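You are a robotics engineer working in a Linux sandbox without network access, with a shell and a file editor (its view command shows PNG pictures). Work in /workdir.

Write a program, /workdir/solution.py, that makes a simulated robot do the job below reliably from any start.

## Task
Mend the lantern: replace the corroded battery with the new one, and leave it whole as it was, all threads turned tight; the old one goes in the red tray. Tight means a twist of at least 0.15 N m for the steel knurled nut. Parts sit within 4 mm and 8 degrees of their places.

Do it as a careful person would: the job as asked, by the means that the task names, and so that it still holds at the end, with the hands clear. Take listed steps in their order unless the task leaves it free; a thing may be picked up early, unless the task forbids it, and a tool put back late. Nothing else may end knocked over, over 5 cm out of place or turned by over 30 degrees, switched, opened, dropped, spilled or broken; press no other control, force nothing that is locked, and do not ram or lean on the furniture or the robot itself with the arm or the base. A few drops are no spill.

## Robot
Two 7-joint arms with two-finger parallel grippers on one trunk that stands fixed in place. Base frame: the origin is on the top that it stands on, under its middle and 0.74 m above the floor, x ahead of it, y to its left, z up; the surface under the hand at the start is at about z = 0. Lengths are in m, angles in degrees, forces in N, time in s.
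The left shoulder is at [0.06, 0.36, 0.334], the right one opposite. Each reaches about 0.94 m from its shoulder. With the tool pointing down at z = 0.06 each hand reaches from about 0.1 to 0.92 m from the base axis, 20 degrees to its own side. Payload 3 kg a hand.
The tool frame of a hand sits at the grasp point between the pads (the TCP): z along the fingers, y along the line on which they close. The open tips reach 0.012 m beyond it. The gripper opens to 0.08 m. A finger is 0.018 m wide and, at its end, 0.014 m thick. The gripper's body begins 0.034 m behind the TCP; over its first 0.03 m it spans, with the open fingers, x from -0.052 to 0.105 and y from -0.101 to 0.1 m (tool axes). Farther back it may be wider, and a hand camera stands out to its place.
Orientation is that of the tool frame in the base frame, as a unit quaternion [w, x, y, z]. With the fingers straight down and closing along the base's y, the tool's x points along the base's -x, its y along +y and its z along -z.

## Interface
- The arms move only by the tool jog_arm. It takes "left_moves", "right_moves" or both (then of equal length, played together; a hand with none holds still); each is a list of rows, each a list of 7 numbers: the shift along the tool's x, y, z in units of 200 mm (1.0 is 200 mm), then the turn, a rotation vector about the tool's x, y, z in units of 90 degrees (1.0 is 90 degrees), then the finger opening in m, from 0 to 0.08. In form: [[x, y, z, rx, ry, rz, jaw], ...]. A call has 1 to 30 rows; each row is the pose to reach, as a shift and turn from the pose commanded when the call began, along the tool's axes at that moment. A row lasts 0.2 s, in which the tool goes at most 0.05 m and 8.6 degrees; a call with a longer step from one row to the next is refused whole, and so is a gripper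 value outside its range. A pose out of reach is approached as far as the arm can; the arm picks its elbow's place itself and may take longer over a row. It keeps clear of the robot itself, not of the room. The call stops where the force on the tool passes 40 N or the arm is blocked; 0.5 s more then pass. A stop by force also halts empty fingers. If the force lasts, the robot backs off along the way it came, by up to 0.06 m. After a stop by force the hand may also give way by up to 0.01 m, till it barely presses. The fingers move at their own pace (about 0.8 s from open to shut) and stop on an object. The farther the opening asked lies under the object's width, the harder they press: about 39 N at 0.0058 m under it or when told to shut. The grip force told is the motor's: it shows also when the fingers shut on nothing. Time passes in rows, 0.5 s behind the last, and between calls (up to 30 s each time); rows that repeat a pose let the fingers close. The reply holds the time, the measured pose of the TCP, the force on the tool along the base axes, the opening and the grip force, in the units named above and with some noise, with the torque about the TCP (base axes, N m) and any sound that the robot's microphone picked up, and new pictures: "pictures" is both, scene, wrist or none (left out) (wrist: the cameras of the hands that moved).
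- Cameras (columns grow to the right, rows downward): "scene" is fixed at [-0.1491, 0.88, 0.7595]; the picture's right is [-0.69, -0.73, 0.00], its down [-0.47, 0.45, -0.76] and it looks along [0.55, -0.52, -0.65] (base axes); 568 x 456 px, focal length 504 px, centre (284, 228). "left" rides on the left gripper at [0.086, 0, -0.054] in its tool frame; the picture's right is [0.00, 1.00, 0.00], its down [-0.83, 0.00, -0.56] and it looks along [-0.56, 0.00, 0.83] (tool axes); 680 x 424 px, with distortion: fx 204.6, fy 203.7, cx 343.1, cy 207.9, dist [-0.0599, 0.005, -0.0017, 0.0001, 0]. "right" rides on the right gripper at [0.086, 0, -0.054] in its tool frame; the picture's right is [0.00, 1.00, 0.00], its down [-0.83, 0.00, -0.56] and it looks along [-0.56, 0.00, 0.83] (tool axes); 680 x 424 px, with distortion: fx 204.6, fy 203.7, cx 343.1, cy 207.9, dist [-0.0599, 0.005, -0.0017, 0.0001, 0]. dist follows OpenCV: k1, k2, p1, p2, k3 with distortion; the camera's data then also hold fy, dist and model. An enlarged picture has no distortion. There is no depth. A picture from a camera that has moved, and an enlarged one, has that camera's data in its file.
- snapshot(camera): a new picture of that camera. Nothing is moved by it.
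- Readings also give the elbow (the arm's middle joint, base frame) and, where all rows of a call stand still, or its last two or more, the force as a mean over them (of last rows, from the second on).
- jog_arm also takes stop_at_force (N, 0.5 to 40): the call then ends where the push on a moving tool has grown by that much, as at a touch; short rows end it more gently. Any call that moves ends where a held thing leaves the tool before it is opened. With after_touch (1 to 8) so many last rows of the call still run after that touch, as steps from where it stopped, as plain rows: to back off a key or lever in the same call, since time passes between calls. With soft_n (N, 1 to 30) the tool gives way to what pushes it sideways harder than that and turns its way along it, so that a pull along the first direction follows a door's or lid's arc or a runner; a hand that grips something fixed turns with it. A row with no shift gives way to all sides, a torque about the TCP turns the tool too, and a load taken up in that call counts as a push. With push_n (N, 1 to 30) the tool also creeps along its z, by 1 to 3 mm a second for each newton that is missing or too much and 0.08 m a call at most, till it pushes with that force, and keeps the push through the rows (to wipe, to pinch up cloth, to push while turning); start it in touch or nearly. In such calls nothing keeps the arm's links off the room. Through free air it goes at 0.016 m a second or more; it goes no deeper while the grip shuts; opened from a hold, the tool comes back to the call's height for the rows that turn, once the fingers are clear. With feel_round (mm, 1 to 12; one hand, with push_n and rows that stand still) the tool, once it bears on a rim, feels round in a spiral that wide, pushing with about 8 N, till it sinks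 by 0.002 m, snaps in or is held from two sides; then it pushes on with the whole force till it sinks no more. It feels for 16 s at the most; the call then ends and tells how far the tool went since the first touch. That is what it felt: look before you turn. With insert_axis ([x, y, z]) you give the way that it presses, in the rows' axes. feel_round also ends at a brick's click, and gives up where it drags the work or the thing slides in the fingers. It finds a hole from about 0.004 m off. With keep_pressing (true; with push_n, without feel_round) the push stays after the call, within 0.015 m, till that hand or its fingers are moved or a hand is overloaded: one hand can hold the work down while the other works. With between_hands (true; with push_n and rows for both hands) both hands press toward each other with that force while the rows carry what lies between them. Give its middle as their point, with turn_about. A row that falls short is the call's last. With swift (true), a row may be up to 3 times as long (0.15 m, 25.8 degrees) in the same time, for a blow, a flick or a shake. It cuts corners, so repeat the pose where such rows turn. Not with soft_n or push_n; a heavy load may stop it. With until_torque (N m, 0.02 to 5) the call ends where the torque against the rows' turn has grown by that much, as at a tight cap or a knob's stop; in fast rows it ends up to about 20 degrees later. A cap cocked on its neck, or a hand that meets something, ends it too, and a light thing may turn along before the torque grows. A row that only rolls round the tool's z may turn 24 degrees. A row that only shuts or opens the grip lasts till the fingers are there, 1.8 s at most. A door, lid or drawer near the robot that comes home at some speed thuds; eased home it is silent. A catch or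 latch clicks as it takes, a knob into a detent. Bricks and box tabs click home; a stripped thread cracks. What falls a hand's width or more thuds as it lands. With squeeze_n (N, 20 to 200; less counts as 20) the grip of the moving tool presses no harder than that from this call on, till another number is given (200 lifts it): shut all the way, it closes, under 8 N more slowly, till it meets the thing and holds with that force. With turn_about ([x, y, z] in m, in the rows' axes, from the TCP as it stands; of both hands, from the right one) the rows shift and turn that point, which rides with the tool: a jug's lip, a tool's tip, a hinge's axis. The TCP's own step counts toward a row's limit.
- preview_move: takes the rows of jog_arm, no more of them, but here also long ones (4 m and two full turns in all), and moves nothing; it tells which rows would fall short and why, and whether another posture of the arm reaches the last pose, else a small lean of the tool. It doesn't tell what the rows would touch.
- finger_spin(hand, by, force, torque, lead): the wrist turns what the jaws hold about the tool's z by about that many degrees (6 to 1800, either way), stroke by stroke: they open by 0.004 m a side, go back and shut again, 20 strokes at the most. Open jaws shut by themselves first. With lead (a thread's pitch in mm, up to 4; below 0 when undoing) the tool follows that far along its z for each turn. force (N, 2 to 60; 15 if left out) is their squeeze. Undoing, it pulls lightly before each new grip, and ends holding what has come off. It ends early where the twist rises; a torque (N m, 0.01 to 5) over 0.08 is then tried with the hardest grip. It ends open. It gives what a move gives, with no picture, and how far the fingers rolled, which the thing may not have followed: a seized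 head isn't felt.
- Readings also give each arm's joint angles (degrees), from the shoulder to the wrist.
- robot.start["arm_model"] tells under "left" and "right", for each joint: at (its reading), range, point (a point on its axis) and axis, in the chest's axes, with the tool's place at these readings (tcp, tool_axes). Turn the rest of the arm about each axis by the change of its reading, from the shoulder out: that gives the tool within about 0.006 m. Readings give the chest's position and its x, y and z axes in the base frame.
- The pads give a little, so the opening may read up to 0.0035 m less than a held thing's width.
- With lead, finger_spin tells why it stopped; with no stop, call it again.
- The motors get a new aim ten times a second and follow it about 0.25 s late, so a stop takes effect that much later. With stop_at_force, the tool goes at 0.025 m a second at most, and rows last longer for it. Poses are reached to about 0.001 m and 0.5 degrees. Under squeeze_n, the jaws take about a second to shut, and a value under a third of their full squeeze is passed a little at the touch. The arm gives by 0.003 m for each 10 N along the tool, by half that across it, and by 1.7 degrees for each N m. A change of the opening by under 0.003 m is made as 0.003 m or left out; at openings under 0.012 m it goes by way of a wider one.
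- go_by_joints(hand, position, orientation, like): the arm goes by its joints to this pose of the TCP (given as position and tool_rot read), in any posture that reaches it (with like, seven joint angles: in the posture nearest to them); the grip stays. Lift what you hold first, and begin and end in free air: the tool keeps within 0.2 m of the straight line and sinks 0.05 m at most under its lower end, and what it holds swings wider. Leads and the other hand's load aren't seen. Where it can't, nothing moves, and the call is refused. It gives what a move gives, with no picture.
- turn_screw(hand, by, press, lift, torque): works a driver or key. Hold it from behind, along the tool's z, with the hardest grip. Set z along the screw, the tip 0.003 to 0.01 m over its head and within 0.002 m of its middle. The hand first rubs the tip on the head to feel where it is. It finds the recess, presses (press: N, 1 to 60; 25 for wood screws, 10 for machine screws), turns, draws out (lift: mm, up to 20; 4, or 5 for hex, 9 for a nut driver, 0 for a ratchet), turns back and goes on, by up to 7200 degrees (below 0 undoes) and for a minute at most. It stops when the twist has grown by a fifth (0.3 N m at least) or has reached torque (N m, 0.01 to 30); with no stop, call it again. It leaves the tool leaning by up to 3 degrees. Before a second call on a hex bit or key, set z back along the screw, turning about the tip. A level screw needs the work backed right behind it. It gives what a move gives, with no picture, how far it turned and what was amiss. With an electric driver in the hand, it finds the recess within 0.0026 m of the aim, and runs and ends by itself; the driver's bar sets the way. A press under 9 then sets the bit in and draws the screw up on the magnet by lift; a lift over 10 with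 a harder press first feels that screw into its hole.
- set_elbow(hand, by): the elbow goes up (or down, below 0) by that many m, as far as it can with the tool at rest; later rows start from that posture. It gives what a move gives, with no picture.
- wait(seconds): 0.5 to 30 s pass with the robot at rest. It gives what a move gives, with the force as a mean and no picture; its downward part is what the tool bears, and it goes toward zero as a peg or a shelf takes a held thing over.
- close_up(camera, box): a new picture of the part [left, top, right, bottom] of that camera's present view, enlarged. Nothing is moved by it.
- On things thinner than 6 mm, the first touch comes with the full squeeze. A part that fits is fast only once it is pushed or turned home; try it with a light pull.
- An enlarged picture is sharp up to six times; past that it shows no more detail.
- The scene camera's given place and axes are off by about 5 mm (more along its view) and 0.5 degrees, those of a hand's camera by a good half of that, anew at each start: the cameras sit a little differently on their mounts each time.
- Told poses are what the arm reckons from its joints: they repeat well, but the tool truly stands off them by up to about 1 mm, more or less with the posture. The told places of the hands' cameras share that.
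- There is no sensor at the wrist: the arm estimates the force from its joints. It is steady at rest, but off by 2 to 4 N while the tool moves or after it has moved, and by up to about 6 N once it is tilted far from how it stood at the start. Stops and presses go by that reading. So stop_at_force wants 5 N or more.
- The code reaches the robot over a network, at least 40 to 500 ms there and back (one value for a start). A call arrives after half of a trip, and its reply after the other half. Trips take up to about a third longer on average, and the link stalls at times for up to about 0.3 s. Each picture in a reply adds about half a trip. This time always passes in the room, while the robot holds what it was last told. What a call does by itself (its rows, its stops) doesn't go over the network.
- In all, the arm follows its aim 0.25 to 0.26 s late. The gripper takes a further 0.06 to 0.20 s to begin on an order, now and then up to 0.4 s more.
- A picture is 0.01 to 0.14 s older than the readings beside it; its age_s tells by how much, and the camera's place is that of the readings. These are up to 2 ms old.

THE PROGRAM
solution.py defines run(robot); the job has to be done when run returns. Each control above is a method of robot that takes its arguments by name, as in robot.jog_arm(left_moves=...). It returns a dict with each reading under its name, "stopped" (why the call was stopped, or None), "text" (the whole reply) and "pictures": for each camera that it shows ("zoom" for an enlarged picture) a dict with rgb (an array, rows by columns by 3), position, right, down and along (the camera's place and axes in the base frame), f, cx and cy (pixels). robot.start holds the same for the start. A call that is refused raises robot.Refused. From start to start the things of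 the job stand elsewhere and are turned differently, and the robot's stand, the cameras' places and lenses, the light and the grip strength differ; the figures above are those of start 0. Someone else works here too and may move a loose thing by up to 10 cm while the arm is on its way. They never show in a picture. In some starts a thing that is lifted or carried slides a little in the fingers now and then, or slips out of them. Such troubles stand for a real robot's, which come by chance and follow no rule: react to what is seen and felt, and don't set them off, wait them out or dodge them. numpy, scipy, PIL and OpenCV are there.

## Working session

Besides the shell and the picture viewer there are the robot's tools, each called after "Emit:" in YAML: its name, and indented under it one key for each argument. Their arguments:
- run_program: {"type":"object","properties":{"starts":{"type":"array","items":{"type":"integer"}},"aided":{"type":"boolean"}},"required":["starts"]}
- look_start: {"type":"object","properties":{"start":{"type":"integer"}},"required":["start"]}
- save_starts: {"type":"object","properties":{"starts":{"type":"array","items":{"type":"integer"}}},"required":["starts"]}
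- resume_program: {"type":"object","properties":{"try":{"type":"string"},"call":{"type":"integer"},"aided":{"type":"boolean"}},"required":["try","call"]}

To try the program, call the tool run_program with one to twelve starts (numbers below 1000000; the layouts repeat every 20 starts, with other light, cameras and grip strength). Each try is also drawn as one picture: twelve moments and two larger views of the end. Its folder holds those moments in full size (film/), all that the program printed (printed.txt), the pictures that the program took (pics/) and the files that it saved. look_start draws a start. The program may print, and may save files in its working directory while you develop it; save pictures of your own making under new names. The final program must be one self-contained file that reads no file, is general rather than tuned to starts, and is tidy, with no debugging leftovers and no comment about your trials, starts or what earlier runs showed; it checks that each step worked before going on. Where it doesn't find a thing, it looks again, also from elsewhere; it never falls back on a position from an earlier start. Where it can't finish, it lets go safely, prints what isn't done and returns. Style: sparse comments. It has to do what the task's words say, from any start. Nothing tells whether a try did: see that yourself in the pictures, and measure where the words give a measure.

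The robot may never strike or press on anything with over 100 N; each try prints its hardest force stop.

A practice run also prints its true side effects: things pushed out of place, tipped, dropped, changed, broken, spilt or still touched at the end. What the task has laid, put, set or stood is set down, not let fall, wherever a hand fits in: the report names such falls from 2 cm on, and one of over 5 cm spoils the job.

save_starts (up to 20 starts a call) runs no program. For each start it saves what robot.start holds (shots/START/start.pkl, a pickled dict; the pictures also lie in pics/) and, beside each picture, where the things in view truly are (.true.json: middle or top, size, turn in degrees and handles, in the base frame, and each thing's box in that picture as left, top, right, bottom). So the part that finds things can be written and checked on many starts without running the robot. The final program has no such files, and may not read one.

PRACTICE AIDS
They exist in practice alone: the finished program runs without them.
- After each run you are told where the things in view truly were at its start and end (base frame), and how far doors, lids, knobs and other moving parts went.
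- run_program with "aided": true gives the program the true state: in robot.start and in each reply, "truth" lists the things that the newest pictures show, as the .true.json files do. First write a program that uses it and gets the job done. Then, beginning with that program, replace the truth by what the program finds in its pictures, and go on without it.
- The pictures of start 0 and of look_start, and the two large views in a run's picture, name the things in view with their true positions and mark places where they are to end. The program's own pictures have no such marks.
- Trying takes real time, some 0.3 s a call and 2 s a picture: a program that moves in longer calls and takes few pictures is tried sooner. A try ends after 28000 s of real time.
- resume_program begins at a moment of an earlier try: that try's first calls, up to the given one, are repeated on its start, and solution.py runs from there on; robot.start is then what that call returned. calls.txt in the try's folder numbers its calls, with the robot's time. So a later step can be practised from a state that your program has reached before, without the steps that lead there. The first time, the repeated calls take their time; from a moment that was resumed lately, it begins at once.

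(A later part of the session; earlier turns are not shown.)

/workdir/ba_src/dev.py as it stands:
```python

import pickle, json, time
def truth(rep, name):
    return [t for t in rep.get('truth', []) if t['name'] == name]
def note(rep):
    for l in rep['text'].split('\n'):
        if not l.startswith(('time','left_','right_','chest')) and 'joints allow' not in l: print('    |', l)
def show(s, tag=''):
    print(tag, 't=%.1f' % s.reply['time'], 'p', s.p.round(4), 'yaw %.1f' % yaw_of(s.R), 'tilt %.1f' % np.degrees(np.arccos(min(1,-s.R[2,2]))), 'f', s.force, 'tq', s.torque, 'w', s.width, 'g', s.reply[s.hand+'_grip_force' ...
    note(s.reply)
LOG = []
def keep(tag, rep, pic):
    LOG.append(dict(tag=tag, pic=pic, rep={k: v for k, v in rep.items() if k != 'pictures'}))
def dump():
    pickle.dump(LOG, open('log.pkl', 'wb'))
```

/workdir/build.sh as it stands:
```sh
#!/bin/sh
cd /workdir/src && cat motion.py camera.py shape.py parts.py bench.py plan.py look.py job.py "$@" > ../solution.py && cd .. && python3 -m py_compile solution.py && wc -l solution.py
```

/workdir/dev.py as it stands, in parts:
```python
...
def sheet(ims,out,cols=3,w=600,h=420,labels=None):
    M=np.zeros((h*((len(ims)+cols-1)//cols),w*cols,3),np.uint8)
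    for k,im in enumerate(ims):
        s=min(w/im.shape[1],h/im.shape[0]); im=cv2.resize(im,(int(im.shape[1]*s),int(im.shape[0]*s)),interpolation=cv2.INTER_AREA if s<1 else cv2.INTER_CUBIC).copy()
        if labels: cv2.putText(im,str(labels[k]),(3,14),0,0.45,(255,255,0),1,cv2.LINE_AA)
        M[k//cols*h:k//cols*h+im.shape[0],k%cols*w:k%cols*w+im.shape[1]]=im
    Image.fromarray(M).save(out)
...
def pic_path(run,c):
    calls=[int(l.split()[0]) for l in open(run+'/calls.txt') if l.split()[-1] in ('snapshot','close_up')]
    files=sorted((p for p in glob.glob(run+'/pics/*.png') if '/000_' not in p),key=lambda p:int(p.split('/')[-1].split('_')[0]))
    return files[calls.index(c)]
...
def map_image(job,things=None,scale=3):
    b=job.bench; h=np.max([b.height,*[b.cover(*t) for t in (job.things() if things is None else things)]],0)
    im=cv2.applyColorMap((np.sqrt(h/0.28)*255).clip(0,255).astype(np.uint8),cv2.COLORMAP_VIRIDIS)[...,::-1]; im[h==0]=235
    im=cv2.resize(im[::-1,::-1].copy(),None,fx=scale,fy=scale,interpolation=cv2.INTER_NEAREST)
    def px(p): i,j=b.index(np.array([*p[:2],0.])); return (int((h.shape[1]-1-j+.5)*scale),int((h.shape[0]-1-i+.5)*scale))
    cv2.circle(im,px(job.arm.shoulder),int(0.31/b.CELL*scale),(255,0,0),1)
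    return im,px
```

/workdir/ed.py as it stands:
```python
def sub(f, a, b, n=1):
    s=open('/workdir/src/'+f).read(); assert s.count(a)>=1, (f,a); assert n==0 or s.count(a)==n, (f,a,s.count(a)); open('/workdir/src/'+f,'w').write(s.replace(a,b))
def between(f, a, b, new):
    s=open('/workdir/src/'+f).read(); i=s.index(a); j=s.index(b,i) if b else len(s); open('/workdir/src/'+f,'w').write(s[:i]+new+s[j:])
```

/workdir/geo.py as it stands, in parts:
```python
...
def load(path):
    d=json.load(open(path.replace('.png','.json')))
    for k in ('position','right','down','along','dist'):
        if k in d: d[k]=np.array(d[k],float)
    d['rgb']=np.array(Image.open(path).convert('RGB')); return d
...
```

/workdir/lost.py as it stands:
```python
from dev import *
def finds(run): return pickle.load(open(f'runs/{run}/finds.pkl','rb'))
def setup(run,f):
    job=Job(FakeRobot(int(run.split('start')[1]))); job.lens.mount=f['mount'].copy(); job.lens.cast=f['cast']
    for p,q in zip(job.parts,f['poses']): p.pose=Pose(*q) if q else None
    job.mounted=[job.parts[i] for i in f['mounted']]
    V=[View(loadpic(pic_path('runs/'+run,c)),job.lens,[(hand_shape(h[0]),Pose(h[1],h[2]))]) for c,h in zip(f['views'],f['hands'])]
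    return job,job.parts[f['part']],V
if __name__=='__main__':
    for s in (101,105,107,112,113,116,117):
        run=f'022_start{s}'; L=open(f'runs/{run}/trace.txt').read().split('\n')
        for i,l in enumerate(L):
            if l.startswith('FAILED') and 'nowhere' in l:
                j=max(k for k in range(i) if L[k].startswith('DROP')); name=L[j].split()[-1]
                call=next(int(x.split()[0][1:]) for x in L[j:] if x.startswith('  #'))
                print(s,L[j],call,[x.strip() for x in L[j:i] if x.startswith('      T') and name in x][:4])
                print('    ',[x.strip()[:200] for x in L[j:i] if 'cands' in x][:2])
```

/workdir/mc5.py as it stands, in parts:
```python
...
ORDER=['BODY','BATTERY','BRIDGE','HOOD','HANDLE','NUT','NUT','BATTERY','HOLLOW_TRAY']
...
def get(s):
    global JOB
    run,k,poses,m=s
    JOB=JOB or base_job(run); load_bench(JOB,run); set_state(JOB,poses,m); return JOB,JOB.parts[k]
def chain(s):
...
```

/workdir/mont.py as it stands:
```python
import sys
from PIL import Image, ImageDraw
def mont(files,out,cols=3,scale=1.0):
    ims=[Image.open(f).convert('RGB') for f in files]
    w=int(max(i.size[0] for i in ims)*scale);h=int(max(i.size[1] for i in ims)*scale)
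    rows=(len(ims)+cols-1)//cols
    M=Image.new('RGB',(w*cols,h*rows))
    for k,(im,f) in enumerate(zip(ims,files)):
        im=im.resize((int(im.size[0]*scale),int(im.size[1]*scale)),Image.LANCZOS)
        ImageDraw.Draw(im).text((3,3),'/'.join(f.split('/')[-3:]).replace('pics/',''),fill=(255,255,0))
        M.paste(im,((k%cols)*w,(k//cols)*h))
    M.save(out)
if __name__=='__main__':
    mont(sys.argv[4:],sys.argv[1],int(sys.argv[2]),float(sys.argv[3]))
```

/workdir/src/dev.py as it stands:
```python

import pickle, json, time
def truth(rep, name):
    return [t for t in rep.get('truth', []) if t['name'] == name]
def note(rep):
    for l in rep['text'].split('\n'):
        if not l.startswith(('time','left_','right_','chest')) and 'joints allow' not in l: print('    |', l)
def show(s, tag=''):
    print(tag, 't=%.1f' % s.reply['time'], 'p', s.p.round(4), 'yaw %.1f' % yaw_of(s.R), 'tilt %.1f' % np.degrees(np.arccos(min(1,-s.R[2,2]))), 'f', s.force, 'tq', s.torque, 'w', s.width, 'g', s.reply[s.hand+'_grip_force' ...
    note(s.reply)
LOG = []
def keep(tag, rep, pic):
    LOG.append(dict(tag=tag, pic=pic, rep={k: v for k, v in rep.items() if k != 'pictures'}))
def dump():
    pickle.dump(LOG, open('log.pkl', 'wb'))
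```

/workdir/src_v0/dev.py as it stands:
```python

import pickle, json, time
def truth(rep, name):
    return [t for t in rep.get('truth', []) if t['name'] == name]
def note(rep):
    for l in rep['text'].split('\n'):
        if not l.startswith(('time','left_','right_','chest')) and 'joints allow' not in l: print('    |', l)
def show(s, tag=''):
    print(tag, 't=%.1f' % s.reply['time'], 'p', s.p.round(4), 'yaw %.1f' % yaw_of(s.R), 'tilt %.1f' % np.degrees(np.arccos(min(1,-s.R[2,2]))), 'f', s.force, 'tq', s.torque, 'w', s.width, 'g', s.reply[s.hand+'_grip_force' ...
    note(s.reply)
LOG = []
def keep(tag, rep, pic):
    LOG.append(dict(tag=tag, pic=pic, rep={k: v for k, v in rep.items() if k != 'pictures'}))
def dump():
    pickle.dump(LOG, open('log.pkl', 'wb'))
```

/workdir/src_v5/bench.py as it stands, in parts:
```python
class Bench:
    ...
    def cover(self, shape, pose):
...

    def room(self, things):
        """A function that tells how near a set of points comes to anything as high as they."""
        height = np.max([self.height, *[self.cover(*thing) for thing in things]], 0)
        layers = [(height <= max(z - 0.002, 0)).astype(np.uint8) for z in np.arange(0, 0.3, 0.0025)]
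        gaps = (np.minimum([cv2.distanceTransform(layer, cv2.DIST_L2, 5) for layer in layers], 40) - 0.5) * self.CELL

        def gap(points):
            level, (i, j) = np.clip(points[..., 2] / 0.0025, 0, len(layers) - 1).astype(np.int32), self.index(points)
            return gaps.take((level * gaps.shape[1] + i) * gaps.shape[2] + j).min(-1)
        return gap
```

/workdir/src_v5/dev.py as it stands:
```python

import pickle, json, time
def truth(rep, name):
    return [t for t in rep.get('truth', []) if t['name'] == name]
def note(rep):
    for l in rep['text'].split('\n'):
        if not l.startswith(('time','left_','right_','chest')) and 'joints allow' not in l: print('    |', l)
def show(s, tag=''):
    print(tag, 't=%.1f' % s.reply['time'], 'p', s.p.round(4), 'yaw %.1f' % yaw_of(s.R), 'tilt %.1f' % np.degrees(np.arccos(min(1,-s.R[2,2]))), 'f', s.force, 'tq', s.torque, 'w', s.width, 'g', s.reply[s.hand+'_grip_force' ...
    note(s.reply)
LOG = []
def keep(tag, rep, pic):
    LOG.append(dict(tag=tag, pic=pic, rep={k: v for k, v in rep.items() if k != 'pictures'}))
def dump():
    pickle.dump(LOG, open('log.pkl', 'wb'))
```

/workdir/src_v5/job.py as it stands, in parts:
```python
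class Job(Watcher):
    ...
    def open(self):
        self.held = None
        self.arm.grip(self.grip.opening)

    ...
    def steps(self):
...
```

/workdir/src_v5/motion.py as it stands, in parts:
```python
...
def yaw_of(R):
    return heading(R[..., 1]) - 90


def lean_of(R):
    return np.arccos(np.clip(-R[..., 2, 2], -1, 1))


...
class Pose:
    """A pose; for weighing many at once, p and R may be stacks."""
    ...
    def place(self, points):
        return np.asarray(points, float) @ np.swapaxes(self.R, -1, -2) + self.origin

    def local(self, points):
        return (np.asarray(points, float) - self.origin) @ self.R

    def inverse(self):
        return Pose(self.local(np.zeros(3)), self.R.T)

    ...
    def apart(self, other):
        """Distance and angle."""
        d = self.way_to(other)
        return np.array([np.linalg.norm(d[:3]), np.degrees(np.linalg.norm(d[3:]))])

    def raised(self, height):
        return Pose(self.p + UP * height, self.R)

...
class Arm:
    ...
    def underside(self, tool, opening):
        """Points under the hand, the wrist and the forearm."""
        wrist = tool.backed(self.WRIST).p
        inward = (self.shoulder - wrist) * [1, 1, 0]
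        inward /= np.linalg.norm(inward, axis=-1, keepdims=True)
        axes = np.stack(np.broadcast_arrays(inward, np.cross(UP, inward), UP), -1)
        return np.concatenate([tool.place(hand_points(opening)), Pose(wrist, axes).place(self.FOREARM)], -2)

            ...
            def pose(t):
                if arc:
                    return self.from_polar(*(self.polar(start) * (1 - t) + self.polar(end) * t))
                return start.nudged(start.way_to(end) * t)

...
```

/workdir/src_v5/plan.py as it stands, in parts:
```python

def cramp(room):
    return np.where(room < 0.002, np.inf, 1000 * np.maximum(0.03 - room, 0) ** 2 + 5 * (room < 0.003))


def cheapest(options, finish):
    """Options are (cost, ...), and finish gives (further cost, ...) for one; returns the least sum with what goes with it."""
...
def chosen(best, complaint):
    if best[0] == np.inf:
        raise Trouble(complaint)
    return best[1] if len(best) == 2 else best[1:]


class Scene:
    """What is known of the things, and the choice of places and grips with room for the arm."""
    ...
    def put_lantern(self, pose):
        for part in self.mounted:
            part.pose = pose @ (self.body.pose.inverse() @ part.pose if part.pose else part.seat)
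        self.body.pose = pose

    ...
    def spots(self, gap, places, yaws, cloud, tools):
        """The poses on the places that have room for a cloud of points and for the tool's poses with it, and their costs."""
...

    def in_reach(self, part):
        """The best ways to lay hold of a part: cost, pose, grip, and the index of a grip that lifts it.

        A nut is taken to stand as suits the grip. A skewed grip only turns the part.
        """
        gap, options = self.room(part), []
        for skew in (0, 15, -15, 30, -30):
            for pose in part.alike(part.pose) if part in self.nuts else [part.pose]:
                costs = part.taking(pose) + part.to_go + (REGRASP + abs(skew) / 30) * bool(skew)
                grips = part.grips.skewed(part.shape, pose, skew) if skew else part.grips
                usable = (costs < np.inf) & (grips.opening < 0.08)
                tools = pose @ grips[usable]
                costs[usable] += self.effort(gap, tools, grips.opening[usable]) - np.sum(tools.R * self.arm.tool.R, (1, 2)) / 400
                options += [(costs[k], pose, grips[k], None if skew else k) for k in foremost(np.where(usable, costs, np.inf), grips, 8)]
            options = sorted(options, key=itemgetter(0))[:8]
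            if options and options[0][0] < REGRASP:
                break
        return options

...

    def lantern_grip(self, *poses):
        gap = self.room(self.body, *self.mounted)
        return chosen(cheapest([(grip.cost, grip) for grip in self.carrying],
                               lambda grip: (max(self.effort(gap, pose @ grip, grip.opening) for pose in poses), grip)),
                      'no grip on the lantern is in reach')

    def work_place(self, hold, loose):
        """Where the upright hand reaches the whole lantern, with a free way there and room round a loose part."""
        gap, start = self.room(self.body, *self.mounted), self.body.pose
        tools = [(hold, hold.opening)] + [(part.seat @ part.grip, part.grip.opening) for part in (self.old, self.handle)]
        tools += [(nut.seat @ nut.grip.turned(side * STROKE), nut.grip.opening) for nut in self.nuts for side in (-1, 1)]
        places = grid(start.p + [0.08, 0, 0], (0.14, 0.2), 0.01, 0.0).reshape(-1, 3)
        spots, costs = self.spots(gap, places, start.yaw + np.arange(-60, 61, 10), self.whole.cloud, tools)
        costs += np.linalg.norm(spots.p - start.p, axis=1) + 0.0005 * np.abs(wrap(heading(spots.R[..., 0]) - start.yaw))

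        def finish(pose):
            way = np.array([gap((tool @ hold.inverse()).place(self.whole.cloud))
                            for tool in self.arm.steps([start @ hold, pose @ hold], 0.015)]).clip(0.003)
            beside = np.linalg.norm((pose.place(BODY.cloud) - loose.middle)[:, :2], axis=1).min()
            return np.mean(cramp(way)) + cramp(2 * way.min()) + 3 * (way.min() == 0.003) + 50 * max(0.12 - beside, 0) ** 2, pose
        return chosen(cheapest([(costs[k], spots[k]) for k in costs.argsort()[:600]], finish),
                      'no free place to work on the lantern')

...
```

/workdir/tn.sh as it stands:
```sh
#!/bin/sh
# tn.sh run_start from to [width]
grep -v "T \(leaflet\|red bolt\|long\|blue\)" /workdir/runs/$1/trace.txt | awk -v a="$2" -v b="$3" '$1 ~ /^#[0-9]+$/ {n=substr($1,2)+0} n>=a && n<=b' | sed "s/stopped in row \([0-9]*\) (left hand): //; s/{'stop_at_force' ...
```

```bash
cd /workdir && cat > pv.py <<'E'
import sys
from dev import *
from mont import mont
out,cols,scale=sys.argv[1],int(sys.argv[2]),float(sys.argv[3]); files=[]; run=None
for a in sys.argv[4:]:
    if 'start' in a: run='runs/'+a
    else: files.append(pic_path(run,int(a)))
mont(files,out,cols,scale)
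E
python3 pv.py v/a.png 2 0.9 029_start155 416 420 423 425 && grep -n "T corroded\|T new\|cands corr\|cands new" runs/029_start158/trace.txt | cut -c1-170 | head -64
```

```text
6:      T new battery (0.276, 0.231, 0.053, -122.0, 0)
25:    cands new battery half 0.2 0.4s [0.60 0.95 r0 [276 232  52]] [0.19 0.46 r0 [284 230  52]] [0.17 0.42 r0 [281 224  52]] [0.16 0.46 r0 [279 240  52]]
421:      T corroded battery (0.41, 0.382, 0.058, -77.0, 0)
519:      T new battery (0.256, 0.158, 0.053, 103.0, 0)
521:      T corroded battery (0.344, 0.232, 0.024, -31.0, 90)
532:    cands corroded battery half 0.13 2.7s [0.12 0.25 r1 [517 534  23]] [0.11 0.24 r2 [531 539  23]] [0.11 0.31 r3 [526 359  52]] [0.11 0.30 r3 [526 359  52]]
540:    cands corroded battery half 0.025 1.3s [0.07 0.16 r1 [542 557  23]] [0.06 0.15 r1 [521 555  23]] [0.06 0.18 r3 [539 552  52]] [0.06 0.14 r2 [525 556  23]]
549:    cands corroded battery half 0.025 1.2s [0.08 0.22 r1 [529 346  23]] [0.07 0.24 r1 [524 382  23]] [0.06 0.17 r2 [517 353  23]] [0.05 0.22 r2 [523 385  23]]
557:    cands corroded battery half 0.025 1.3s [0.08 0.20 r1 [515 433  23]] [0.07 0.25 r1 [531 425  23]] [0.07 0.19 r2 [514 430  23]] [0.07 0.22 r3 [532 469  52]]
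565:    cands corroded battery half 0.2 5.2s [0.16 0.38 r3 [559 255  52]] [0.15 0.35 r3 [559 257  52]] [0.14 0.34 r3 [558 258  52]] [0.14 0.33 r2 [530 554  23]]
575:    cands corroded battery half 0.025 1.2s [0.14 0.27 r2 [570 248  23]] [0.13 0.26 r1 [570 248  23]] [0.10 0.25 r3 [567 262  52]] [0.10 0.24 r3 [567 262  52]]
583:    cands corroded battery half 0.025 1.3s [0.07 0.17 r2 [541 551  23]] [0.07 0.22 r3 [535 562  52]] [0.07 0.18 r2 [531 548  23]] [0.07 0.18 r1 [527 571  23]]
592:    cands corroded battery half 0.025 1.0s [0.07 0.19 r2 [526 466  23]] [0.06 0.19 r3 [534 465  52]] [0.06 0.16 r2 [525 461  23]] [0.06 0.17 r3 [534 464  52]]
600:    cands corroded battery half 0.35 9.2s [0.22 0.46 r2 [514 117  23]] [0.13 0.26 r1 [506 780  23]] [0.10 0.23 r1 [744 116  23]] [0.10 0.20 r3 [438 138  52]]
609:    cands corroded battery half 0.025 1.0s [0.08 0.21 r2 [537  96  23]] [0.07 0.20 r1 [537  96  23]] [0.07 0.16 r2 [536  82  23]] [0.07 0.20 r2 [532  96  23]]
619:    cands corroded battery half 0.025 1.0s [0.10 0.19 r2 [532 780  23]] [0.10 0.19 r1 [526 783  23]] [0.08 0.21 r3 [524 793  52]] [0.08 0.20 r3 [524 793  52]]
628:    cands corroded battery half 0.025 1.1s [0.07 0.19 r2 [743 139  23]] [0.05 0.15 r1 [728 138  23]] [0.03 0.10 r1 [749 129  23]] [0.03 0.08 r1 [748 128  23]]
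647:    cands corroded battery half 0.13 2.4s [0.14 0.33 r2 [529 553  23]] [0.14 0.28 r1 [523 543  23]] [0.12 0.25 r1 [532 457  23]] [0.11 0.31 r3 [526 359  52]]
655:    cands corroded battery half 0.025 1.0s [0.08 0.19 r2 [541 564  23]] [0.07 0.18 r1 [525 569  23]] [0.06 0.17 r1 [518 556  23]] [0.06 0.19 r2 [541 554  23]]
664:    cands corroded battery half 0.025 0.9s [0.08 0.21 r2 [523 458  23]] [0.07 0.19 r1 [513 432  23]] [0.06 0.17 r2 [525 423  23]] [0.05 0.16 r1 [510 460  23]]
673:    cands corroded battery half 0.025 1.0s [0.07 0.22 r1 [528 346  23]] [0.07 0.24 r1 [525 382  23]] [0.07 0.19 r2 [519 349  23]] [0.05 0.22 r2 [524 385  23]]
680:    cands corroded battery half 0.2 4.3s [0.15 0.35 r3 [560 257  52]] [0.15 0.34 r2 [535 449  23]] [0.15 0.31 r1 [527 456  23]] [0.14 0.33 r3 [558 257  52]]
689:    cands corroded battery half 0.025 0.9s [0.10 0.26 r3 [567 262  52]] [0.10 0.25 r3 [567 262  52]] [0.09 0.19 r2 [548 253  23]] [0.08 0.16 r1 [550 245  23]]
697:    cands corroded battery half 0.025 1.0s [0.09 0.28 r3 [535 467  52]] [0.09 0.28 r3 [535 454  52]] [0.07 0.21 r1 [514 434  23]] [0.07 0.19 r2 [526 458  23]]
705:    cands corroded battery half 0.025 1.1s [0.09 0.20 r2 [542 562  23]] [0.08 0.18 r2 [538 546  23]] [0.06 0.17 r1 [520 562  23]] [0.05 0.20 r3 [534 550  52]]
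713:    cands corroded battery half 0.35 8.9s [0.23 0.50 r2 [524 119  23]] [0.12 0.24 r1 [506 780  23]] [0.11 0.24 r3 [438 161  52]] [0.09 0.23 r1 [512 770  23]]
722:    cands corroded battery half 0.025 1.0s [0.08 0.17 r2 [538  86  23]] [0.07 0.15 r2 [537  83  23]] [0.06 0.15 r1 [537  82  23]] [0.06 0.16 r2 [519  86  23]]
732:    cands corroded battery half 0.025 1.0s [0.10 0.19 r1 [527 782  23]] [0.10 0.18 r2 [532 780  23]] [0.09 0.19 r1 [518 792  23]] [0.09 0.21 r1 [532 780  23]]
741:    cands corroded battery half 0.025 0.9s [0.06 0.18 r3 [412 136  52]] [0.06 0.19 r3 [412 136  52]] [0.04 0.12 r3 [410 137  52]] [0.04 0.16 r2 [403 187  23]]
760:    cands corroded battery half 0.13 2.6s [0.12 0.24 r1 [523 543  23]] [0.11 0.25 r2 [532 539  23]] [0.11 0.30 r3 [526 359  52]] [0.10 0.23 r1 [513 458  23]]
768:    cands corroded battery half 0.025 1.1s [0.06 0.17 r1 [520 560  23]] [0.06 0.14 r2 [533 554  23]] [0.06 0.20 r3 [538 557  52]] [0.06 0.17 r2 [529 570  23]]
777:    cands corroded battery half 0.025 1.0s [0.08 0.24 r1 [529 346  23]] [0.08 0.25 r1 [525 382  23]] [0.07 0.19 r2 [519 350  23]] [0.04 0.17 r1 [511 365  23]]
785:    cands corroded battery half 0.025 1.0s [0.07 0.26 r1 [531 425  23]] [0.07 0.19 r1 [514 432  23]] [0.07 0.17 r2 [513 429  23]] [0.06 0.21 r3 [531 469  52]]
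793:    cands corroded battery half 0.2 4.4s [0.18 0.40 r3 [332 234  52]] [0.18 0.39 r3 [332 234  52]] [0.13 0.29 r1 [527 456  23]] [0.12 0.29 r2 [528 553  23]]
802:    cands corroded battery half 0.025 1.0s [0.28 0.66 r1 [344 233  23]] [0.23 0.69 r1 [342 229  23]] [0.19 0.44 r2 [348 240  23]] [0.13 0.34 r3 [339 221  52]]
805:SET_RIGHT corroded battery t1296
808:LIFT corroded battery t1296
824:      T corroded battery (0.286, 0.619, 0.053, -130.0, 0)
833:    cands corroded battery half 0.025 1.2s [0.29 0.74 r0 [285 619  52]] [0.12 0.33 r3 [284 603  52]] [0.11 0.32 r3 [284 603  52]] [0.11 0.25 r1 [285 623  23]]
835:LIFT corroded battery t1343
845:      T corroded battery (0.286, 0.618, 0.053, -130.0, 0)
859:      T corroded battery (0.292, 0.621, 0.053, -128.0, 0)
864:    cands corroded battery half 0.13 1.8s [0.30 0.78 r0 [292 622  52]] [0.19 0.40 r1 [295 615  23]] [0.19 0.42 r1 [292 612  23]] [0.18 0.51 r3 [296 620  52]]
873:    cands corroded battery half 0.025 1.3s [0.25 0.65 r0 [292 621  52]] [0.19 0.51 r3 [291 622  52]] [0.19 0.51 r3 [291 622  52]] [0.13 0.28 r1 [289 611  23]]
876:SET_RIGHT corroded battery t1397
878:LIFT corroded battery t1397
888:      T corroded battery (0.292, 0.621, 0.053, -129.0, 0)
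895:      T corroded battery (0.322, 0.527, 0.098, -45.0, 2)
901:      T corroded battery (0.321, 0.526, 0.057, -45.0, 0)
903:REFIT new battery t1433
905:SET_RIGHT new battery t1433
908:LIFT new battery t1433
926:    cands new battery half 0.13 1.8s [0.49 0.73 r0 [257 159  52]] [0.17 0.36 r2 [396  89  23]] [0.17 0.36 r1 [396  90  23]] [0.16 0.35 r3 [255 166  52]]
935:    cands new battery half 0.025 1.2s [0.43 0.67 r0 [257 159  52]] [0.12 0.24 r3 [255 171  52]] [0.11 0.22 r3 [256 171  52]] [0.10 0.19 r1 [257 171  23]]
936:REFIT new battery t1478
938:SET_RIGHT new battery t1478
941:LIFT new battery t1478
957:      T new battery (0.435, 0.515, 0.053, -139.0, 0)
966:    cands new battery half 0.025 1.2s [0.45 0.72 r0 [435 516  52]] [0.45 0.72 r0 [435 516  52]] [0.22 0.52 r3 [435 516  52]] [0.21 0.49 r3 [435 516  52]]
968:LIFT new battery t1528
978:      T new battery (0.435, 0.515, 0.053, -140.0, 0)
985:      T new battery (0.418, 0.338, 0.215, -78.0, 0)
1000:      T new battery (0.435, 0.514, 0.053, 20.0, 0)
1019:REFIT new battery t1604
```

View /workdir/v/a.png

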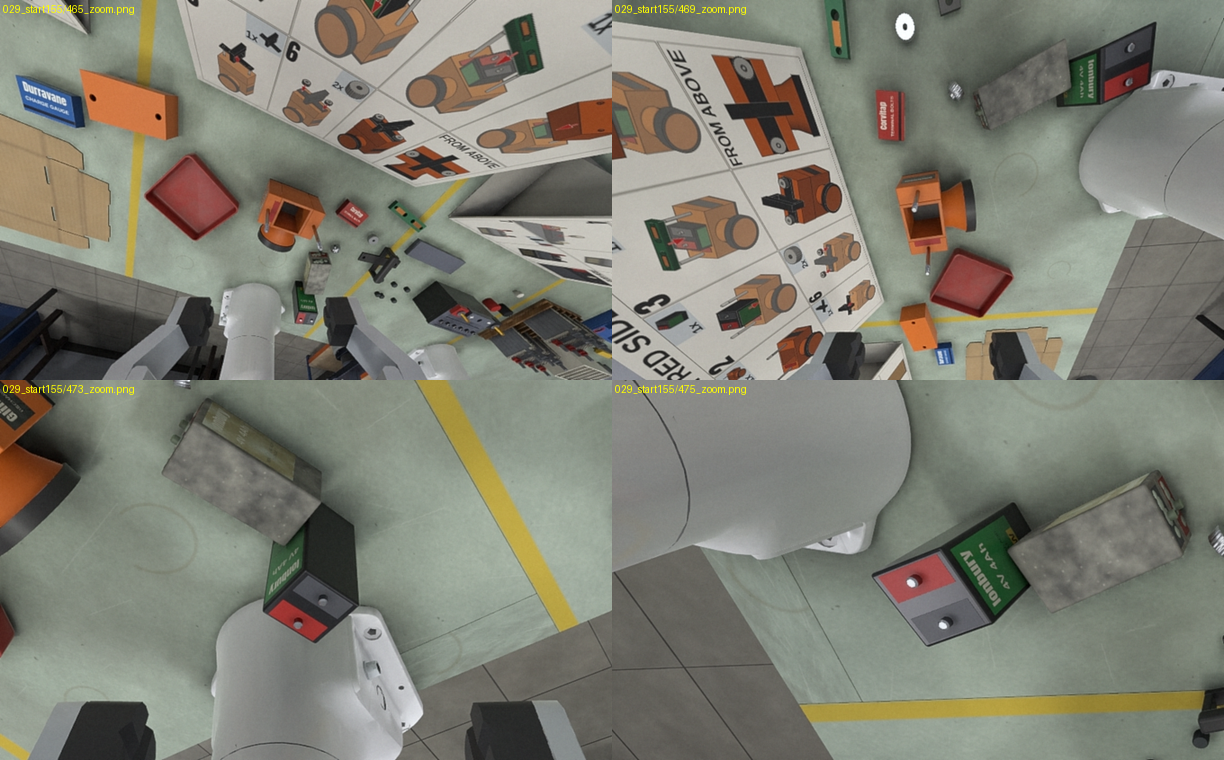

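```bash
cd /workdir && python3 pv.py v/a.png 3 0.75 029_start158 287 289 291 $(./tn.sh 029_start158 310 322 | grep close_up | awk '{print substr($1,2)}' | tail -3) && ./tn.sh 029_start159 490 580 170 | grep -v "jog\|close_up\|fit \|snapshot" | head -60
```

```text
      T orange lantern (0.362, 0.402, 0.074, -96.0, 0)
      T new battery (0.384, 0.399, 0.058, -96.0, 0)
      T lantern hood (0.385, 0.4, 0.101, -97.0, 0)
      T lantern handle (0.384, 0.399, 0.147, -96.0, 0)
      T steel knurled nut (0.38, 0.357, 0.138, 102.0, 0)
      T orange lantern (0.36, 0.401, 0.074, -98.0, 0)
      T new battery (0.382, 0.398, 0.058, -98.0, 0)
      T contact bridge (0.382, 0.398, 0.111, -98.0, 0)
      T lantern hood (0.383, 0.399, 0.101, -99.0, 0)
      T lantern handle (0.382, 0.398, 0.147, -98.0, 0)
      T steel knurled nut (0.377, 0.356, 0.138, 100.0, 0)
MOVE_LANTERN nut t1226
      T steel knurled nut (0.373, 0.313, 0.007, 72.0, 0)
      T orange lantern (0.369, 0.416, 0.074, -88.0, 0)
      T new battery (0.392, 0.417, 0.058, -88.0, 0)
      T contact bridge (0.392, 0.417, 0.111, -88.0, 0)
      T lantern hood (0.392, 0.418, 0.101, -89.0, 0)
      T lantern handle (0.392, 0.417, 0.147, -88.0, 0)
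      T steel knurled nut (0.394, 0.374, 0.138, 110.0, 0)
REFIT nut t1248
PICK_UP nut t1248
SET_RIGHT nut t1248
!! Trouble the nut is out of reach
RECOVER t1248
FREE_HAND t1248
MOVE_LANTERN nut t1253
      T orange lantern (0.371, 0.409, 0.074, -68.0, 0)
      T new battery (0.392, 0.417, 0.058, -68.0, 0)
      T contact bridge (0.392, 0.418, 0.111, -68.0, 0)
      T lantern hood (0.392, 0.419, 0.101, -69.0, 0)
      T lantern handle (0.392, 0.418, 0.147, -68.0, 0)
      T steel knurled nut (0.408, 0.378, 0.138, 130.0, 0)
REFIT nut t1273
PICK_UP nut t1273
SET_RIGHT nut t1273
!! Trouble the nut is out of reach
RECOVER t1273
FREE_HAND t1273
MOVE_LANTERN nut t1279
      T orange lantern (0.37, 0.409, 0.074, -68.0, 0)
      T new battery (0.391, 0.417, 0.058, -68.0, 0)
      T contact bridge (0.391, 0.418, 0.111, -69.0, 0)
      T lantern hood (0.391, 0.418, 0.101, -69.0, 0)
      T lantern handle (0.391, 0.418, 0.147, -68.0, 0)
      T steel knurled nut (0.407, 0.378, 0.138, 130.0, 0)
REFIT nut t1298
PICK_UP nut t1298
SET_RIGHT nut t1298
!! Trouble the nut is out of reach
RECOVER t1298
FREE_HAND t1298
MOVE_LANTERN nut t1304
      T steel knurled nut (0.373, 0.313, 0.007, 72.0, 0)
      T orange lantern (0.38, 0.44, 0.074, -68.0, 0)
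      T new battery (0.402, 0.448, 0.058, -68.0, 0)
      T contact bridge (0.401, 0.448, 0.111, -68.0, 0)
      T lantern hood (0.401, 0.449, 0.101, -69.0, 0)
      T lantern handle (0.401, 0.448, 0.147, -68.0, 0)
      T steel knurled nut (0.418, 0.408, 0.138, 130.0, 0)
REFIT nut t1323
```

View /workdir/v/a.png

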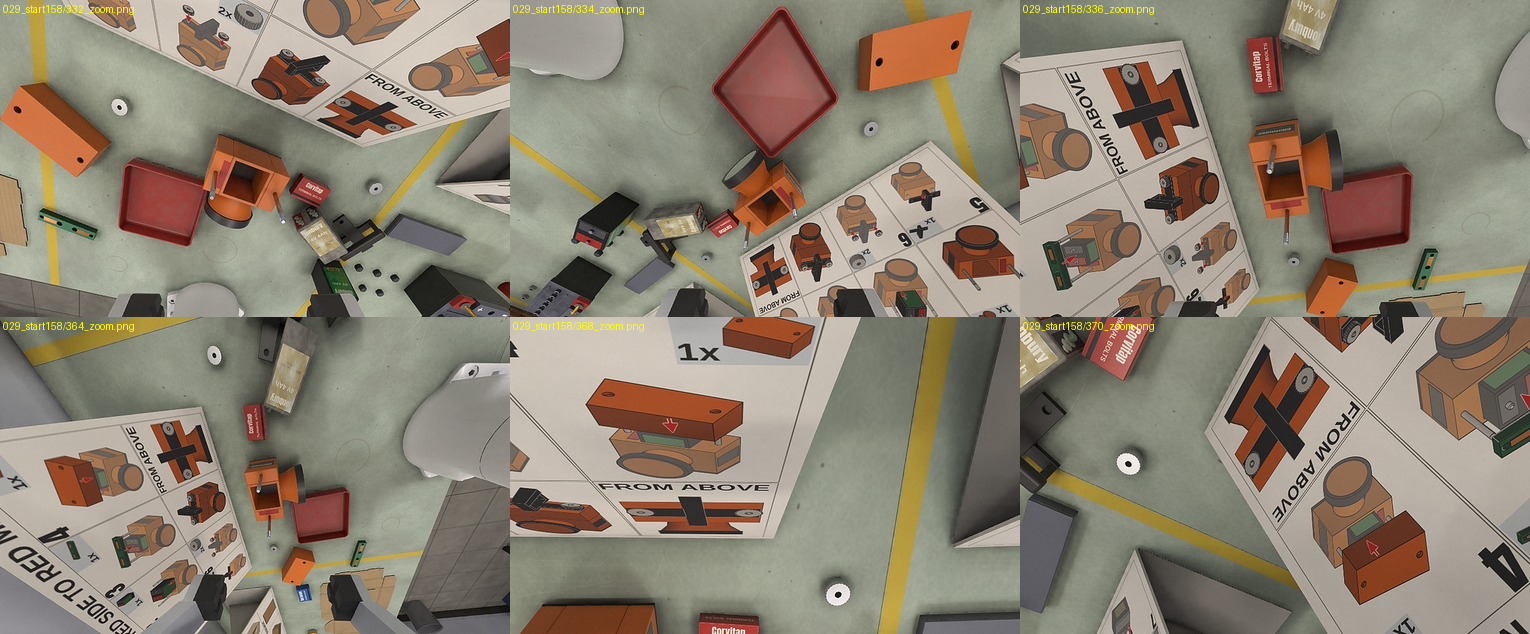

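```bash
cd /workdir && cat mc5.py; sed -n 1,25p reach.py; cat ed.py; ls runs | tr '\n' ' ' | tail -c 600
```

```text
from lost import *
import sys, dev
from multiprocessing import Pool
def base_job(run):
    k=int(run.split('start')[1]); job=Job(FakeRobot(k)); load_bench(job,run); return job
def load_bench(job,run):
    st=FakeRobot(int(run.split('start')[1])).start; job.arm=Arm(type('R',(),{'start':st})(),'left')
    b=Bench.__new__(Bench); b.cells=grid(job.arm.shoulder[:2] + [0.3, 0.0], (0.36, 0.55), b.CELL, 0.0); b.height=pickle.load(open(f'runs/{run}/height.pkl','rb')); job.bench=b
ORDER=['BODY','BATTERY','BRIDGE','HOOD','HANDLE','NUT','NUT','BATTERY','HOLLOW_TRAY']
def states(run):
    F=pickle.load(open(f'runs/{run}/fits.pkl','rb')); out={}
    for f in F:
        if f['by'] not in('see','sight') or len(f['others'])!=8 or f['out'][0][2]>0.003 or f['shape'] in('TRAY',): continue
        names=[o[0] for o in f['others']]
        ks=[k for k in range(1,8) if ORDER[k]==f['shape'] and ORDER[:k]+ORDER[k+1:]==names]
        if not ks or ks[-1]==1: continue
        k=ks[-1]; poses=[(p,R) for _,p,R in f['others']]; poses.insert(k,f['out'])
        m=tuple(i for i in range(1,8) if np.linalg.norm((poses[i][0]-poses[0][0])[:2])<0.05)
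        out[k,m,f['by']=='sight' and 7 not in m and k==7]=(k,poses,m)
    return list(out.values())
def set_state(job,poses,m):
    for p,q in zip(job.parts,poses): p.pose=Pose(*q)
    job.mounted=[job.parts[i] for i in m]; job.tight=[]
def sample(runs,n,seed=0):
    rng=np.random.default_rng(seed); S=[]; job=base_job(runs[0])
    for run in runs:
        load_bench(job,run)
        for k,poses,m in states(run):
            set_state(job,poses,m); part=job.parts[k]; h=np.max([job.bench.height,*[job.bench.cover(*t) for t in job.things(part)]],0)
            a,b=[(q.p-job.arm.shoulder)[:2] for q in (job.body.pose,part.pose)]; got=0
            while got<n:
                t=np.clip(rng.uniform(-0.1,1.25),0,1); r=np.hypot(*a)*(1-t)+np.hypot(*b)*t; an=heading(a)*(1-t)+heading(b)*t
                xy=job.arm.shoulder[:2]+turn('z',an)[:2,0]*r+rng.normal(0,0.04,2)
                rest=part.rests[0 if rng.random()<(0.1 if k==7 else 0.35) else rng.integers(1,len(part.rests))]
                pose=standing(*xy,0,rng.uniform(0,360))@rest; c=job.bench.cover(part.shape,pose)>0
                if np.all(h[c]<0.0045) and h[c].min()>0: pose=pose.raised(0.004)
                elif np.any(h[c]>0): continue
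                P=list(poses); P[k]=(pose.p,pose.R); S.append((run,k,P,m)); got+=1
    return S
JOB=None
def get(s):
    global JOB
    run,k,poses,m=s
    JOB=JOB or base_job(run); load_bench(JOB,run); set_state(JOB,poses,m); return JOB,JOB.parts[k]
def chain(s):
    job,part=get(s); log=[]
    for n in range(8):
        t=time.process_time()
        try: g,place=job.next_grip(part)
        except Trouble: return ('park%d' if job.in_reach(part) else 'reach%d')%n,log
        t=time.process_time()-t
        if g is part.grip: return 'ok%d'%n,log
        if place:
            rel,rest=place; log.append(('re',rel.apart(rest)[1],np.degrees(lean_of((rel@g).R)),rest.p,t,float(job.effort(job.room(part),part.pose@g,g.opening)))); part.pose=rest
        else:
            tool=part.pose@g; y=tool.R[:,1]
            sk=min((0,15,-15,30,-30),key=lambda k:-max(np.abs((turn('z',k)@part.pose.R).T@y))if part not in job.nuts or abs((part.pose.R.T@y)[2])>0.7 else abs((turn('z',k)@part.pose.R)[:,2]@y))
            c=Pose(tool.p); log.append(('sk',sk,0,tool.p,t,float(job.effort(job.room(part),tool,g.opening)))); part.pose=c.turned(sk)@c.inverse()@part.pose
    return 'loop',log
def table(S,R):
    from collections import Counter
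    for name in ('NUT','HANDLE','HOOD','BRIDGE','BATTERY'):
        c=Counter(r[0] for s,r in zip(S,R) if ORDER[s[1]]==name); print(name,sorted(c.items()))
    print('ok %.3f'%np.mean([r[0].startswith('ok') for r in R]),flush=True)
if __name__=='__main__':
    S=pickle.load(open('S5.pkl','rb'))
    t=time.time(); R=Pool(2).map(chain,S); pickle.dump(R,open('R5b.pkl','wb')); table(S,R); print(time.time()-t,'max cpu',max(l[4] for r in R for l in r[1]))
from lost import *
def scene_of(run,i=-1):
    f=finds(run)[i]; job,part,V=setup(run,f)
    b=Bench.__new__(Bench); b.cells=grid(job.arm.shoulder[:2] + [0.3, 0.0], (0.36, 0.55), b.CELL, 0.0); b.height=pickle.load(open(f'runs/{run}/height.pkl','rb')); job.bench=b
    job.look_round=lambda *a:V
    job.examine(part,standing(*f['centre'][:2])@part.rests[0]); return job,part
def analyse(job,part):
    gap=job.room(part); rows=[]
    for pose in (part.alike(part.pose) if part in job.nuts else [part.pose]):
      for cost,grip in part.takings(pose):
        tool=pose@grip
        if strain(tool,grip.opening)==np.inf: continue
        pts=job.arm.underside(tool,grip.opening); g=gap(pts[:,None]); gh=gap(job.arm.underside(tool.backed(HOVER),grip.opening))
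        rows.append((min(g.min(),gh),g.min(),bool(job.arm.reaches(tool,0.004)),bool(job.arm.reaches(tool.backed(HOVER),0.004)),cost,np.degrees(lean_of(tool.R)),yaw_of(tool.R),tool.local(pts[g.argmin()]),pts[g.argmin()],(g<0.003).sum()))
    print(len(rows),'reachable',sum(r[2] and r[3] for r in rows))
    for name,R in (('reach',[r for r in rows if r[2] and r[3]]),('noreach',[r for r in rows if not(r[2] and r[3])])):
        for r in sorted(R,key=lambda r:(-r[0],r[-1]))[:4]: print('  ',name,'gap %.3f %.3f'%r[:2],r[2:4],'cost %.1f lean %.0f yaw %.0f'%r[4:7],r[7].round(3),r[8].round(3),r[9])
if __name__=='__main__':
    ims=[]
    for run,i in (('027_start132',8),('027_start133',-1),('027_start135',-1),('027_start137',-1)):
        if i>0: i=[k for k,f in enumerate(finds(run)) if f['part']==2][-1]
        job,part=scene_of(run,i); print(run,part.name,part.middle,tilt(part.pose)); analyse(job,part)
        im,px=map_image(job); cv2.circle(im,px(part.middle),4,(255,0,0),-1); ims.append(im)
    sheet(ims,'v/m.png',2,663,435)
def sub(f, a, b, n=1):
    s=open('/workdir/src/'+f).read(); assert s.count(a)>=1, (f,a); assert n==0 or s.count(a)==n, (f,a,s.count(a)); open('/workdir/src/'+f,'w').write(s.replace(a,b))
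def between(f, a, b, new):
    s=open('/workdir/src/'+f).read(); i=s.index(a); j=s.index(b,i) if b else len(s); open('/workdir/src/'+f,'w').write(s[:i]+new+s[j:])
112 022_start113 022_start116 022_start117 023_start0 024_start120 024_start121 024_start122 024_start123 024_start124 024_start125 024_start126 024_start127 024_start128 024_start129 024_start130 024_start131 025_start132 025_start133 025_start134 025_start135 025_start136 025_start137 026_start134 027_start132 027_start133 027_start135 027_start137 028_start140 028_start141 028_start142 028_start143 028_start144 028_start145 028_start146 028_start147 028_start148 028_start149 028_start150 028_start151 029_start152 029_start153 029_start154 029_start155 029_start158 029_start159 030_start160 
```

```bash
cd /workdir && cat > mc10.py <<'E'
from mc5 import *
import mc5
S=pickle.load(open('S5.pkl','rb')); R=pickle.load(open('R5b.pkl','rb'))
bad=[s for s,r in zip(S,R) if not r[0].startswith('ok')]
def end_state(s):
    run,k,poses,m=s; job,part=get(s)
    for i,p in enumerate(job.parts):
        if i in (2,3,4,5,6,7) and i!=k: p.pose=job.body.pose@p.seat
    job.old.pose=job.tray.pose.raised(0.004)
    return (run,k,[(p.pose.p,p.pose.R) for p in job.parts],tuple(i for i in (2,3,4,5,6,7) if i!=k))
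def gone(s,idx):
    run,k,poses,m=s; P=list(poses)
    for i in idx: P[i]=(P[i][0]-[0,0,1],P[i][1])
    return (run,k,P,m)
def test(s):
    out=[]
    if s[1] in (5,6):
        s=end_state(s)
        if chain(s)[0].startswith('ok'): return ['later']
    run,k,poses,m=s; job,part=get(s); mid=part.middle
    for i in range(1,9):
        if i!=k and i not in m and np.linalg.norm((poses[i][0]-mid)[:2])<0.22 and chain(gone(s,[i]))[0].startswith('ok'): out.append(ORDER[i])
    if np.linalg.norm((poses[0][0]-mid)[:2])<0.25 and chain(gone(s,[0,*m]))[0].startswith('ok'): out.append('LANTERN')
    return out
if __name__=='__main__':
    from collections import Counter
    T=Pool(2).map(test,bad); pickle.dump((bad,T),open('B10.pkl','wb'))
    print(len(S),Counter(ORDER[s[1]] for s in S))
    for name in ('NUT','HANDLE','HOOD','BRIDGE','BATTERY'): print(name,Counter('+'.join(t) for s,t in zip(bad,T) if ORDER[s[1]]==name).most_common())
E
time OMP_NUM_THREADS=1 timeout 570 python3 mc10.py
```

```text
286 Counter({'NUT': 96, 'HANDLE': 48, 'BRIDGE': 48, 'BATTERY': 48, 'HOOD': 46})
NUT [('LANTERN', 26), ('', 5)]
HANDLE [('', 1), ('LANTERN', 1)]
HOOD [('LANTERN', 1)]
BRIDGE [('LANTERN', 1), ('HANDLE+NUT+BATTERY', 1), ('', 1), ('BATTERY+HOLLOW_TRAY', 1)]
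BATTERY [('HOLLOW_TRAY', 2), ('LANTERN', 1), ('BATTERY+HANDLE+NUT+HOLLOW_TRAY+LANTERN', 1)]
real	5m53.107s
user	9m35.094s
sys	0m33.392s
```

```bash
cd /workdir && python3 - <<'E'
from ed import *
sub('plan.py','''3 * (way.min() == 0.003) + 50 * max(0.12 - beside, 0) ** 2, pose''','''3 * (way.min() == 0.003) + WEIGHT[0] * max(0.12 - beside, 0) ** 2, pose''')
sub('plan.py','''def cramp(room):''','''WEIGHT = [50]
def cramp(room):''')
E
cat > mc11.py <<'E'
from mc10 import *
import dev
bad,T=pickle.load(open('B10.pkl','rb'))
N=[end_state(s) for s,t in zip(bad,T) if s[1] in (5,6) and t==['LANTERN']]
def test(a):
    s,w=a; dev.WEIGHT[0]=w
    job,part=get(s); t=time.process_time(); start=job.body.pose
    try:
        g=job.lantern_grip(job.body.pose); job.put_lantern(job.work_place(g,part))
    except Trouble as e: return str(e)[:12],0,0
    t=time.process_time()-t; d=start.apart(job.body.pose)
    return chain((s[0],s[1],[(p.pose.p,p.pose.R) for p in job.parts],s[3]))[0],round(d[0],3),round(t,1)
if __name__=='__main__':
    from collections import Counter
    for w in map(float,sys.argv[1:]):
        R=Pool(2).map(test,[(s,w) for s in N]); print(w,Counter(r[0] for r in R),'move',np.mean([r[1] for r in R]),'cpu',max(r[2] for r in R),[k for k,r in enumerate(R) if not r[0].startswith('ok')],flush=True)
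E
time OMP_NUM_THREADS=1 timeout 570 python3 mc11.py 50 300 1500
```

```text
50.0 Counter({'reach0': 14, 'ok1': 5, 'ok3': 3, 'ok2': 2, 'ok0': 1, 'loop': 1}) move 0.04719230769230769 cpu 1.0 [2, 3, 4, 5, 10, 15, 16, 17, 18, 19, 20, 21, 22, 24, 25]
300.0 Counter({'reach0': 10, 'ok3': 6, 'ok1': 4, 'ok2': 3, 'ok0': 3}) move 0.07050000000000001 cpu 1.0 [3, 10, 15, 16, 18, 19, 20, 21, 22, 25]
1500.0 Counter({'ok1': 6, 'reach0': 6, 'ok3': 5, 'ok2': 4, 'ok0': 2, 'ok4': 2, 'loop': 1}) move 0.10446153846153847 cpu 1.0 [3, 15, 16, 19, 20, 22, 23]
real	1m47.094s
user	3m7.834s
sys	0m13.415s
```

```bash
cd /workdir && python3 - <<'E'
from ed import *
sub('plan.py','WEIGHT = [50]\n','')
sub('bench.py','''    def room(self, things):
        """A function that tells how near a set of points comes to anything as high as they."""
        height = np.max([self.height, *[self.cover(*thing) for thing in things]], 0)''','''    def room(self, things, alone=False):
        """A function that tells how near a set of points comes to anything as high as they."""
        height = np.max([self.height * (not alone), *[self.cover(*thing) for thing in things]], 0)''')
sub('plan.py','''    def in_reach(self, part):''','''    def in_reach(self, part, *without):''')
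sub('plan.py','''        gap, options = self.room(part), []''','''        gap, options = self.room(part, *without), []''')
between('plan.py','''        def finish(pose):
            way = np.array([gap((tool''','''        return chosen(cheapest([(costs[k], spots[k])''','''        costs += self.hindrance(loose, self.whole, spots, self.body, *self.mounted)

        def finish(pose):
            way = np.array([gap((tool @ hold.inverse()).place(self.whole.cloud))
                            for tool in self.arm.steps([start @ hold, pose @ hold], 0.015)]).clip(0.003)
            return np.mean(cramp(way)) + cramp(2 * way.min()) + 3 * (way.min() == 0.003), pose
''')
sub('plan.py','''start.yaw))

        costs += self.hindrance''','''start.yaw))
        costs += self.hindrance''')
sub('plan.py','''    def lantern_grip(self, *poses):''','''    def hindrance(self, part, shape, spots, *moved):
        """What a shape on each of the spots adds to the cost of laying hold of the part."""
        middle = Pose(self.bench.cells.mean((0, 1)))
        gap, options = self.bench.room([(shape, middle)], alone=True), self.in_reach(part, *moved)
        costs = [cost - options[0][0] + cramp(gap(middle.place(spots.local(self.arm.underside(pose @ grip, grip.opening)))) - 0.005)
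                 for cost, pose, grip, _ in options]
        return np.min(costs, 0, initial=4)

    def lantern_grip(self, *poses):''')
E
sed -i 's/; dev.WEIGHT\[0\]=w//' mc11.py; time OMP_NUM_THREADS=1 timeout 570 python3 mc11.py 0
```

```text
0.0 Counter({'reach0': 12, 'ok1': 6, 'ok0': 3, 'ok3': 3, 'ok2': 2}) move 0.07215384615384615 cpu 1.7 [3, 4, 5, 15, 16, 18, 19, 20, 21, 22, 24, 25]
real	0m37.691s
user	1m8.254s
sys	0m3.962s
```

```bash
cd /workdir && cat > t19.py <<'E'
from mc11 import *
ims=[]
for k in map(int,sys.argv[1:]):
    job,part=get(N[k]); start=job.body.pose
    h=Scene.hindrance
    def hh(self,part,shape,spots,*m):
        out=h(self,part,shape,spots,*m); print(k,'nut',part.middle,'stands',part.stands,'spots',len(out),'hind min %.2f'%out.min(),'n<1',(out<1).sum(),'opts',[(round(float(o[0]),1),int(np.degrees(lean_of((o[1]@o[2]).R))),int(yaw_of((o[1]@o[2]).R))) for o in self.in_reach(part,*m)]); hh.s=spots.p; hh.o=out; return out
    Scene.hindrance=hh
    g=job.lantern_grip(job.body.pose); new=job.work_place(g,part); Scene.hindrance=h
    im,px=map_image(job)
    for p in hh.s: cv2.circle(im,px(p),1,(255,128,0),-1)
    for p in hh.s[hh.o<1]: cv2.circle(im,px(p),1,(0,0,255),-1)
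    cv2.circle(im,px(part.middle),4,(255,0,0),-1); cv2.circle(im,px(new.p),4,(255,0,255),-1); ims.append(im[100:380,130:560])
sheet(ims,'v/m.png',3,516,336)
E
python3 t19.py 3 4 5 15 16 18 19 20 21
```

```text
3 nut [0.4436 0.4941 0.007 ] stands False spots 935 hind min 0.51 n<1 5 opts [(15.9, 20, -5), (18.9, 20, -5), (19.4, 20, 0), (22.4, 20, 0)]
4 nut [0.4162 0.4631 0.0106] stands False spots 507 hind min 0.00 n<1 9 opts [(8.8, 9, -9), (8.8, 9, -9), (9.2, 9, 5), (9.2, 9, 5), (9.8, 0, -9), (9.8, 0, -9), (10.0, 0, 5), (10.0, 0, 5)]
5 nut [0.4155 0.475  0.007 ] stands False spots 531 hind min 0.00 n<1 6 opts [(13.0, 9, 7), (13.0, 9, 7), (13.1, 0, 7), (13.1, 0, 7), (13.2, 10, -12), (13.2, 10, -12), (13.2, 10, 27), (13.2, 10, 27)]
15 nut [0.4387 0.4146 0.0106] stands False spots 256 hind min 4.00 n<1 0 opts [(8.7, 20, -35), (8.8, 20, -35), (8.8, 20, -35), (11.8, 9, -20), (11.8, 10, -20), (12.0, 0, -20), (12.0, 10, -20), (12.0, 10, -20)]
16 nut [0.4602 0.4281 0.0106] stands False spots 418 hind min 4.00 n<1 0 opts [(12.7, 9, -4), (12.7, 10, -4), (12.9, 10, -4), (12.9, 10, -4), (17.4, 9, 10), (17.4, 10, 10), (17.6, 10, 10), (17.6, 10, 10)]
18 nut [0.4369 0.3395 0.007 ] stands False spots 267 hind min 0.00 n<1 16 opts [(13.5, 0, 19), (13.5, 0, 19), (13.5, 9, 19), (13.5, 9, 19), (13.6, 10, 39), (13.6, 9, 39), (16.8, 0, 34), (16.8, 0, 34)]
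19 nut [0.454  0.3409 0.007 ] stands False spots 325 hind min 0.00 n<1 18 opts [(13.3, 0, 19), (13.3, 0, 19), (13.3, 0, 0), (13.3, 0, 0), (13.3, 9, 19), (13.3, 9, 19), (16.6, 0, 14), (16.6, 0, 14)]
20 nut [0.4993 0.4299 0.007 ] stands False spots 365 hind min 0.00 n<1 9 opts [(15.9, 20, 4), (18.9, 20, 4), (19.4, 20, 0), (19.9, 20, -5), (19.9, 20, -5), (22.4, 20, 0), (22.9, 20, -5), (22.9, 20, -5)]
21 nut [0.4229 0.3897 0.007 ] stands False spots 76 hind min 0.00 n<1 8 opts [(10.1, 30, -55), (13.0, 10, 24), (13.0, 9, 24), (13.0, 0, 24), (13.0, 0, 24), (13.1, 9, 44), (13.1, 10, 44), (13.1, 9, -135)]
```

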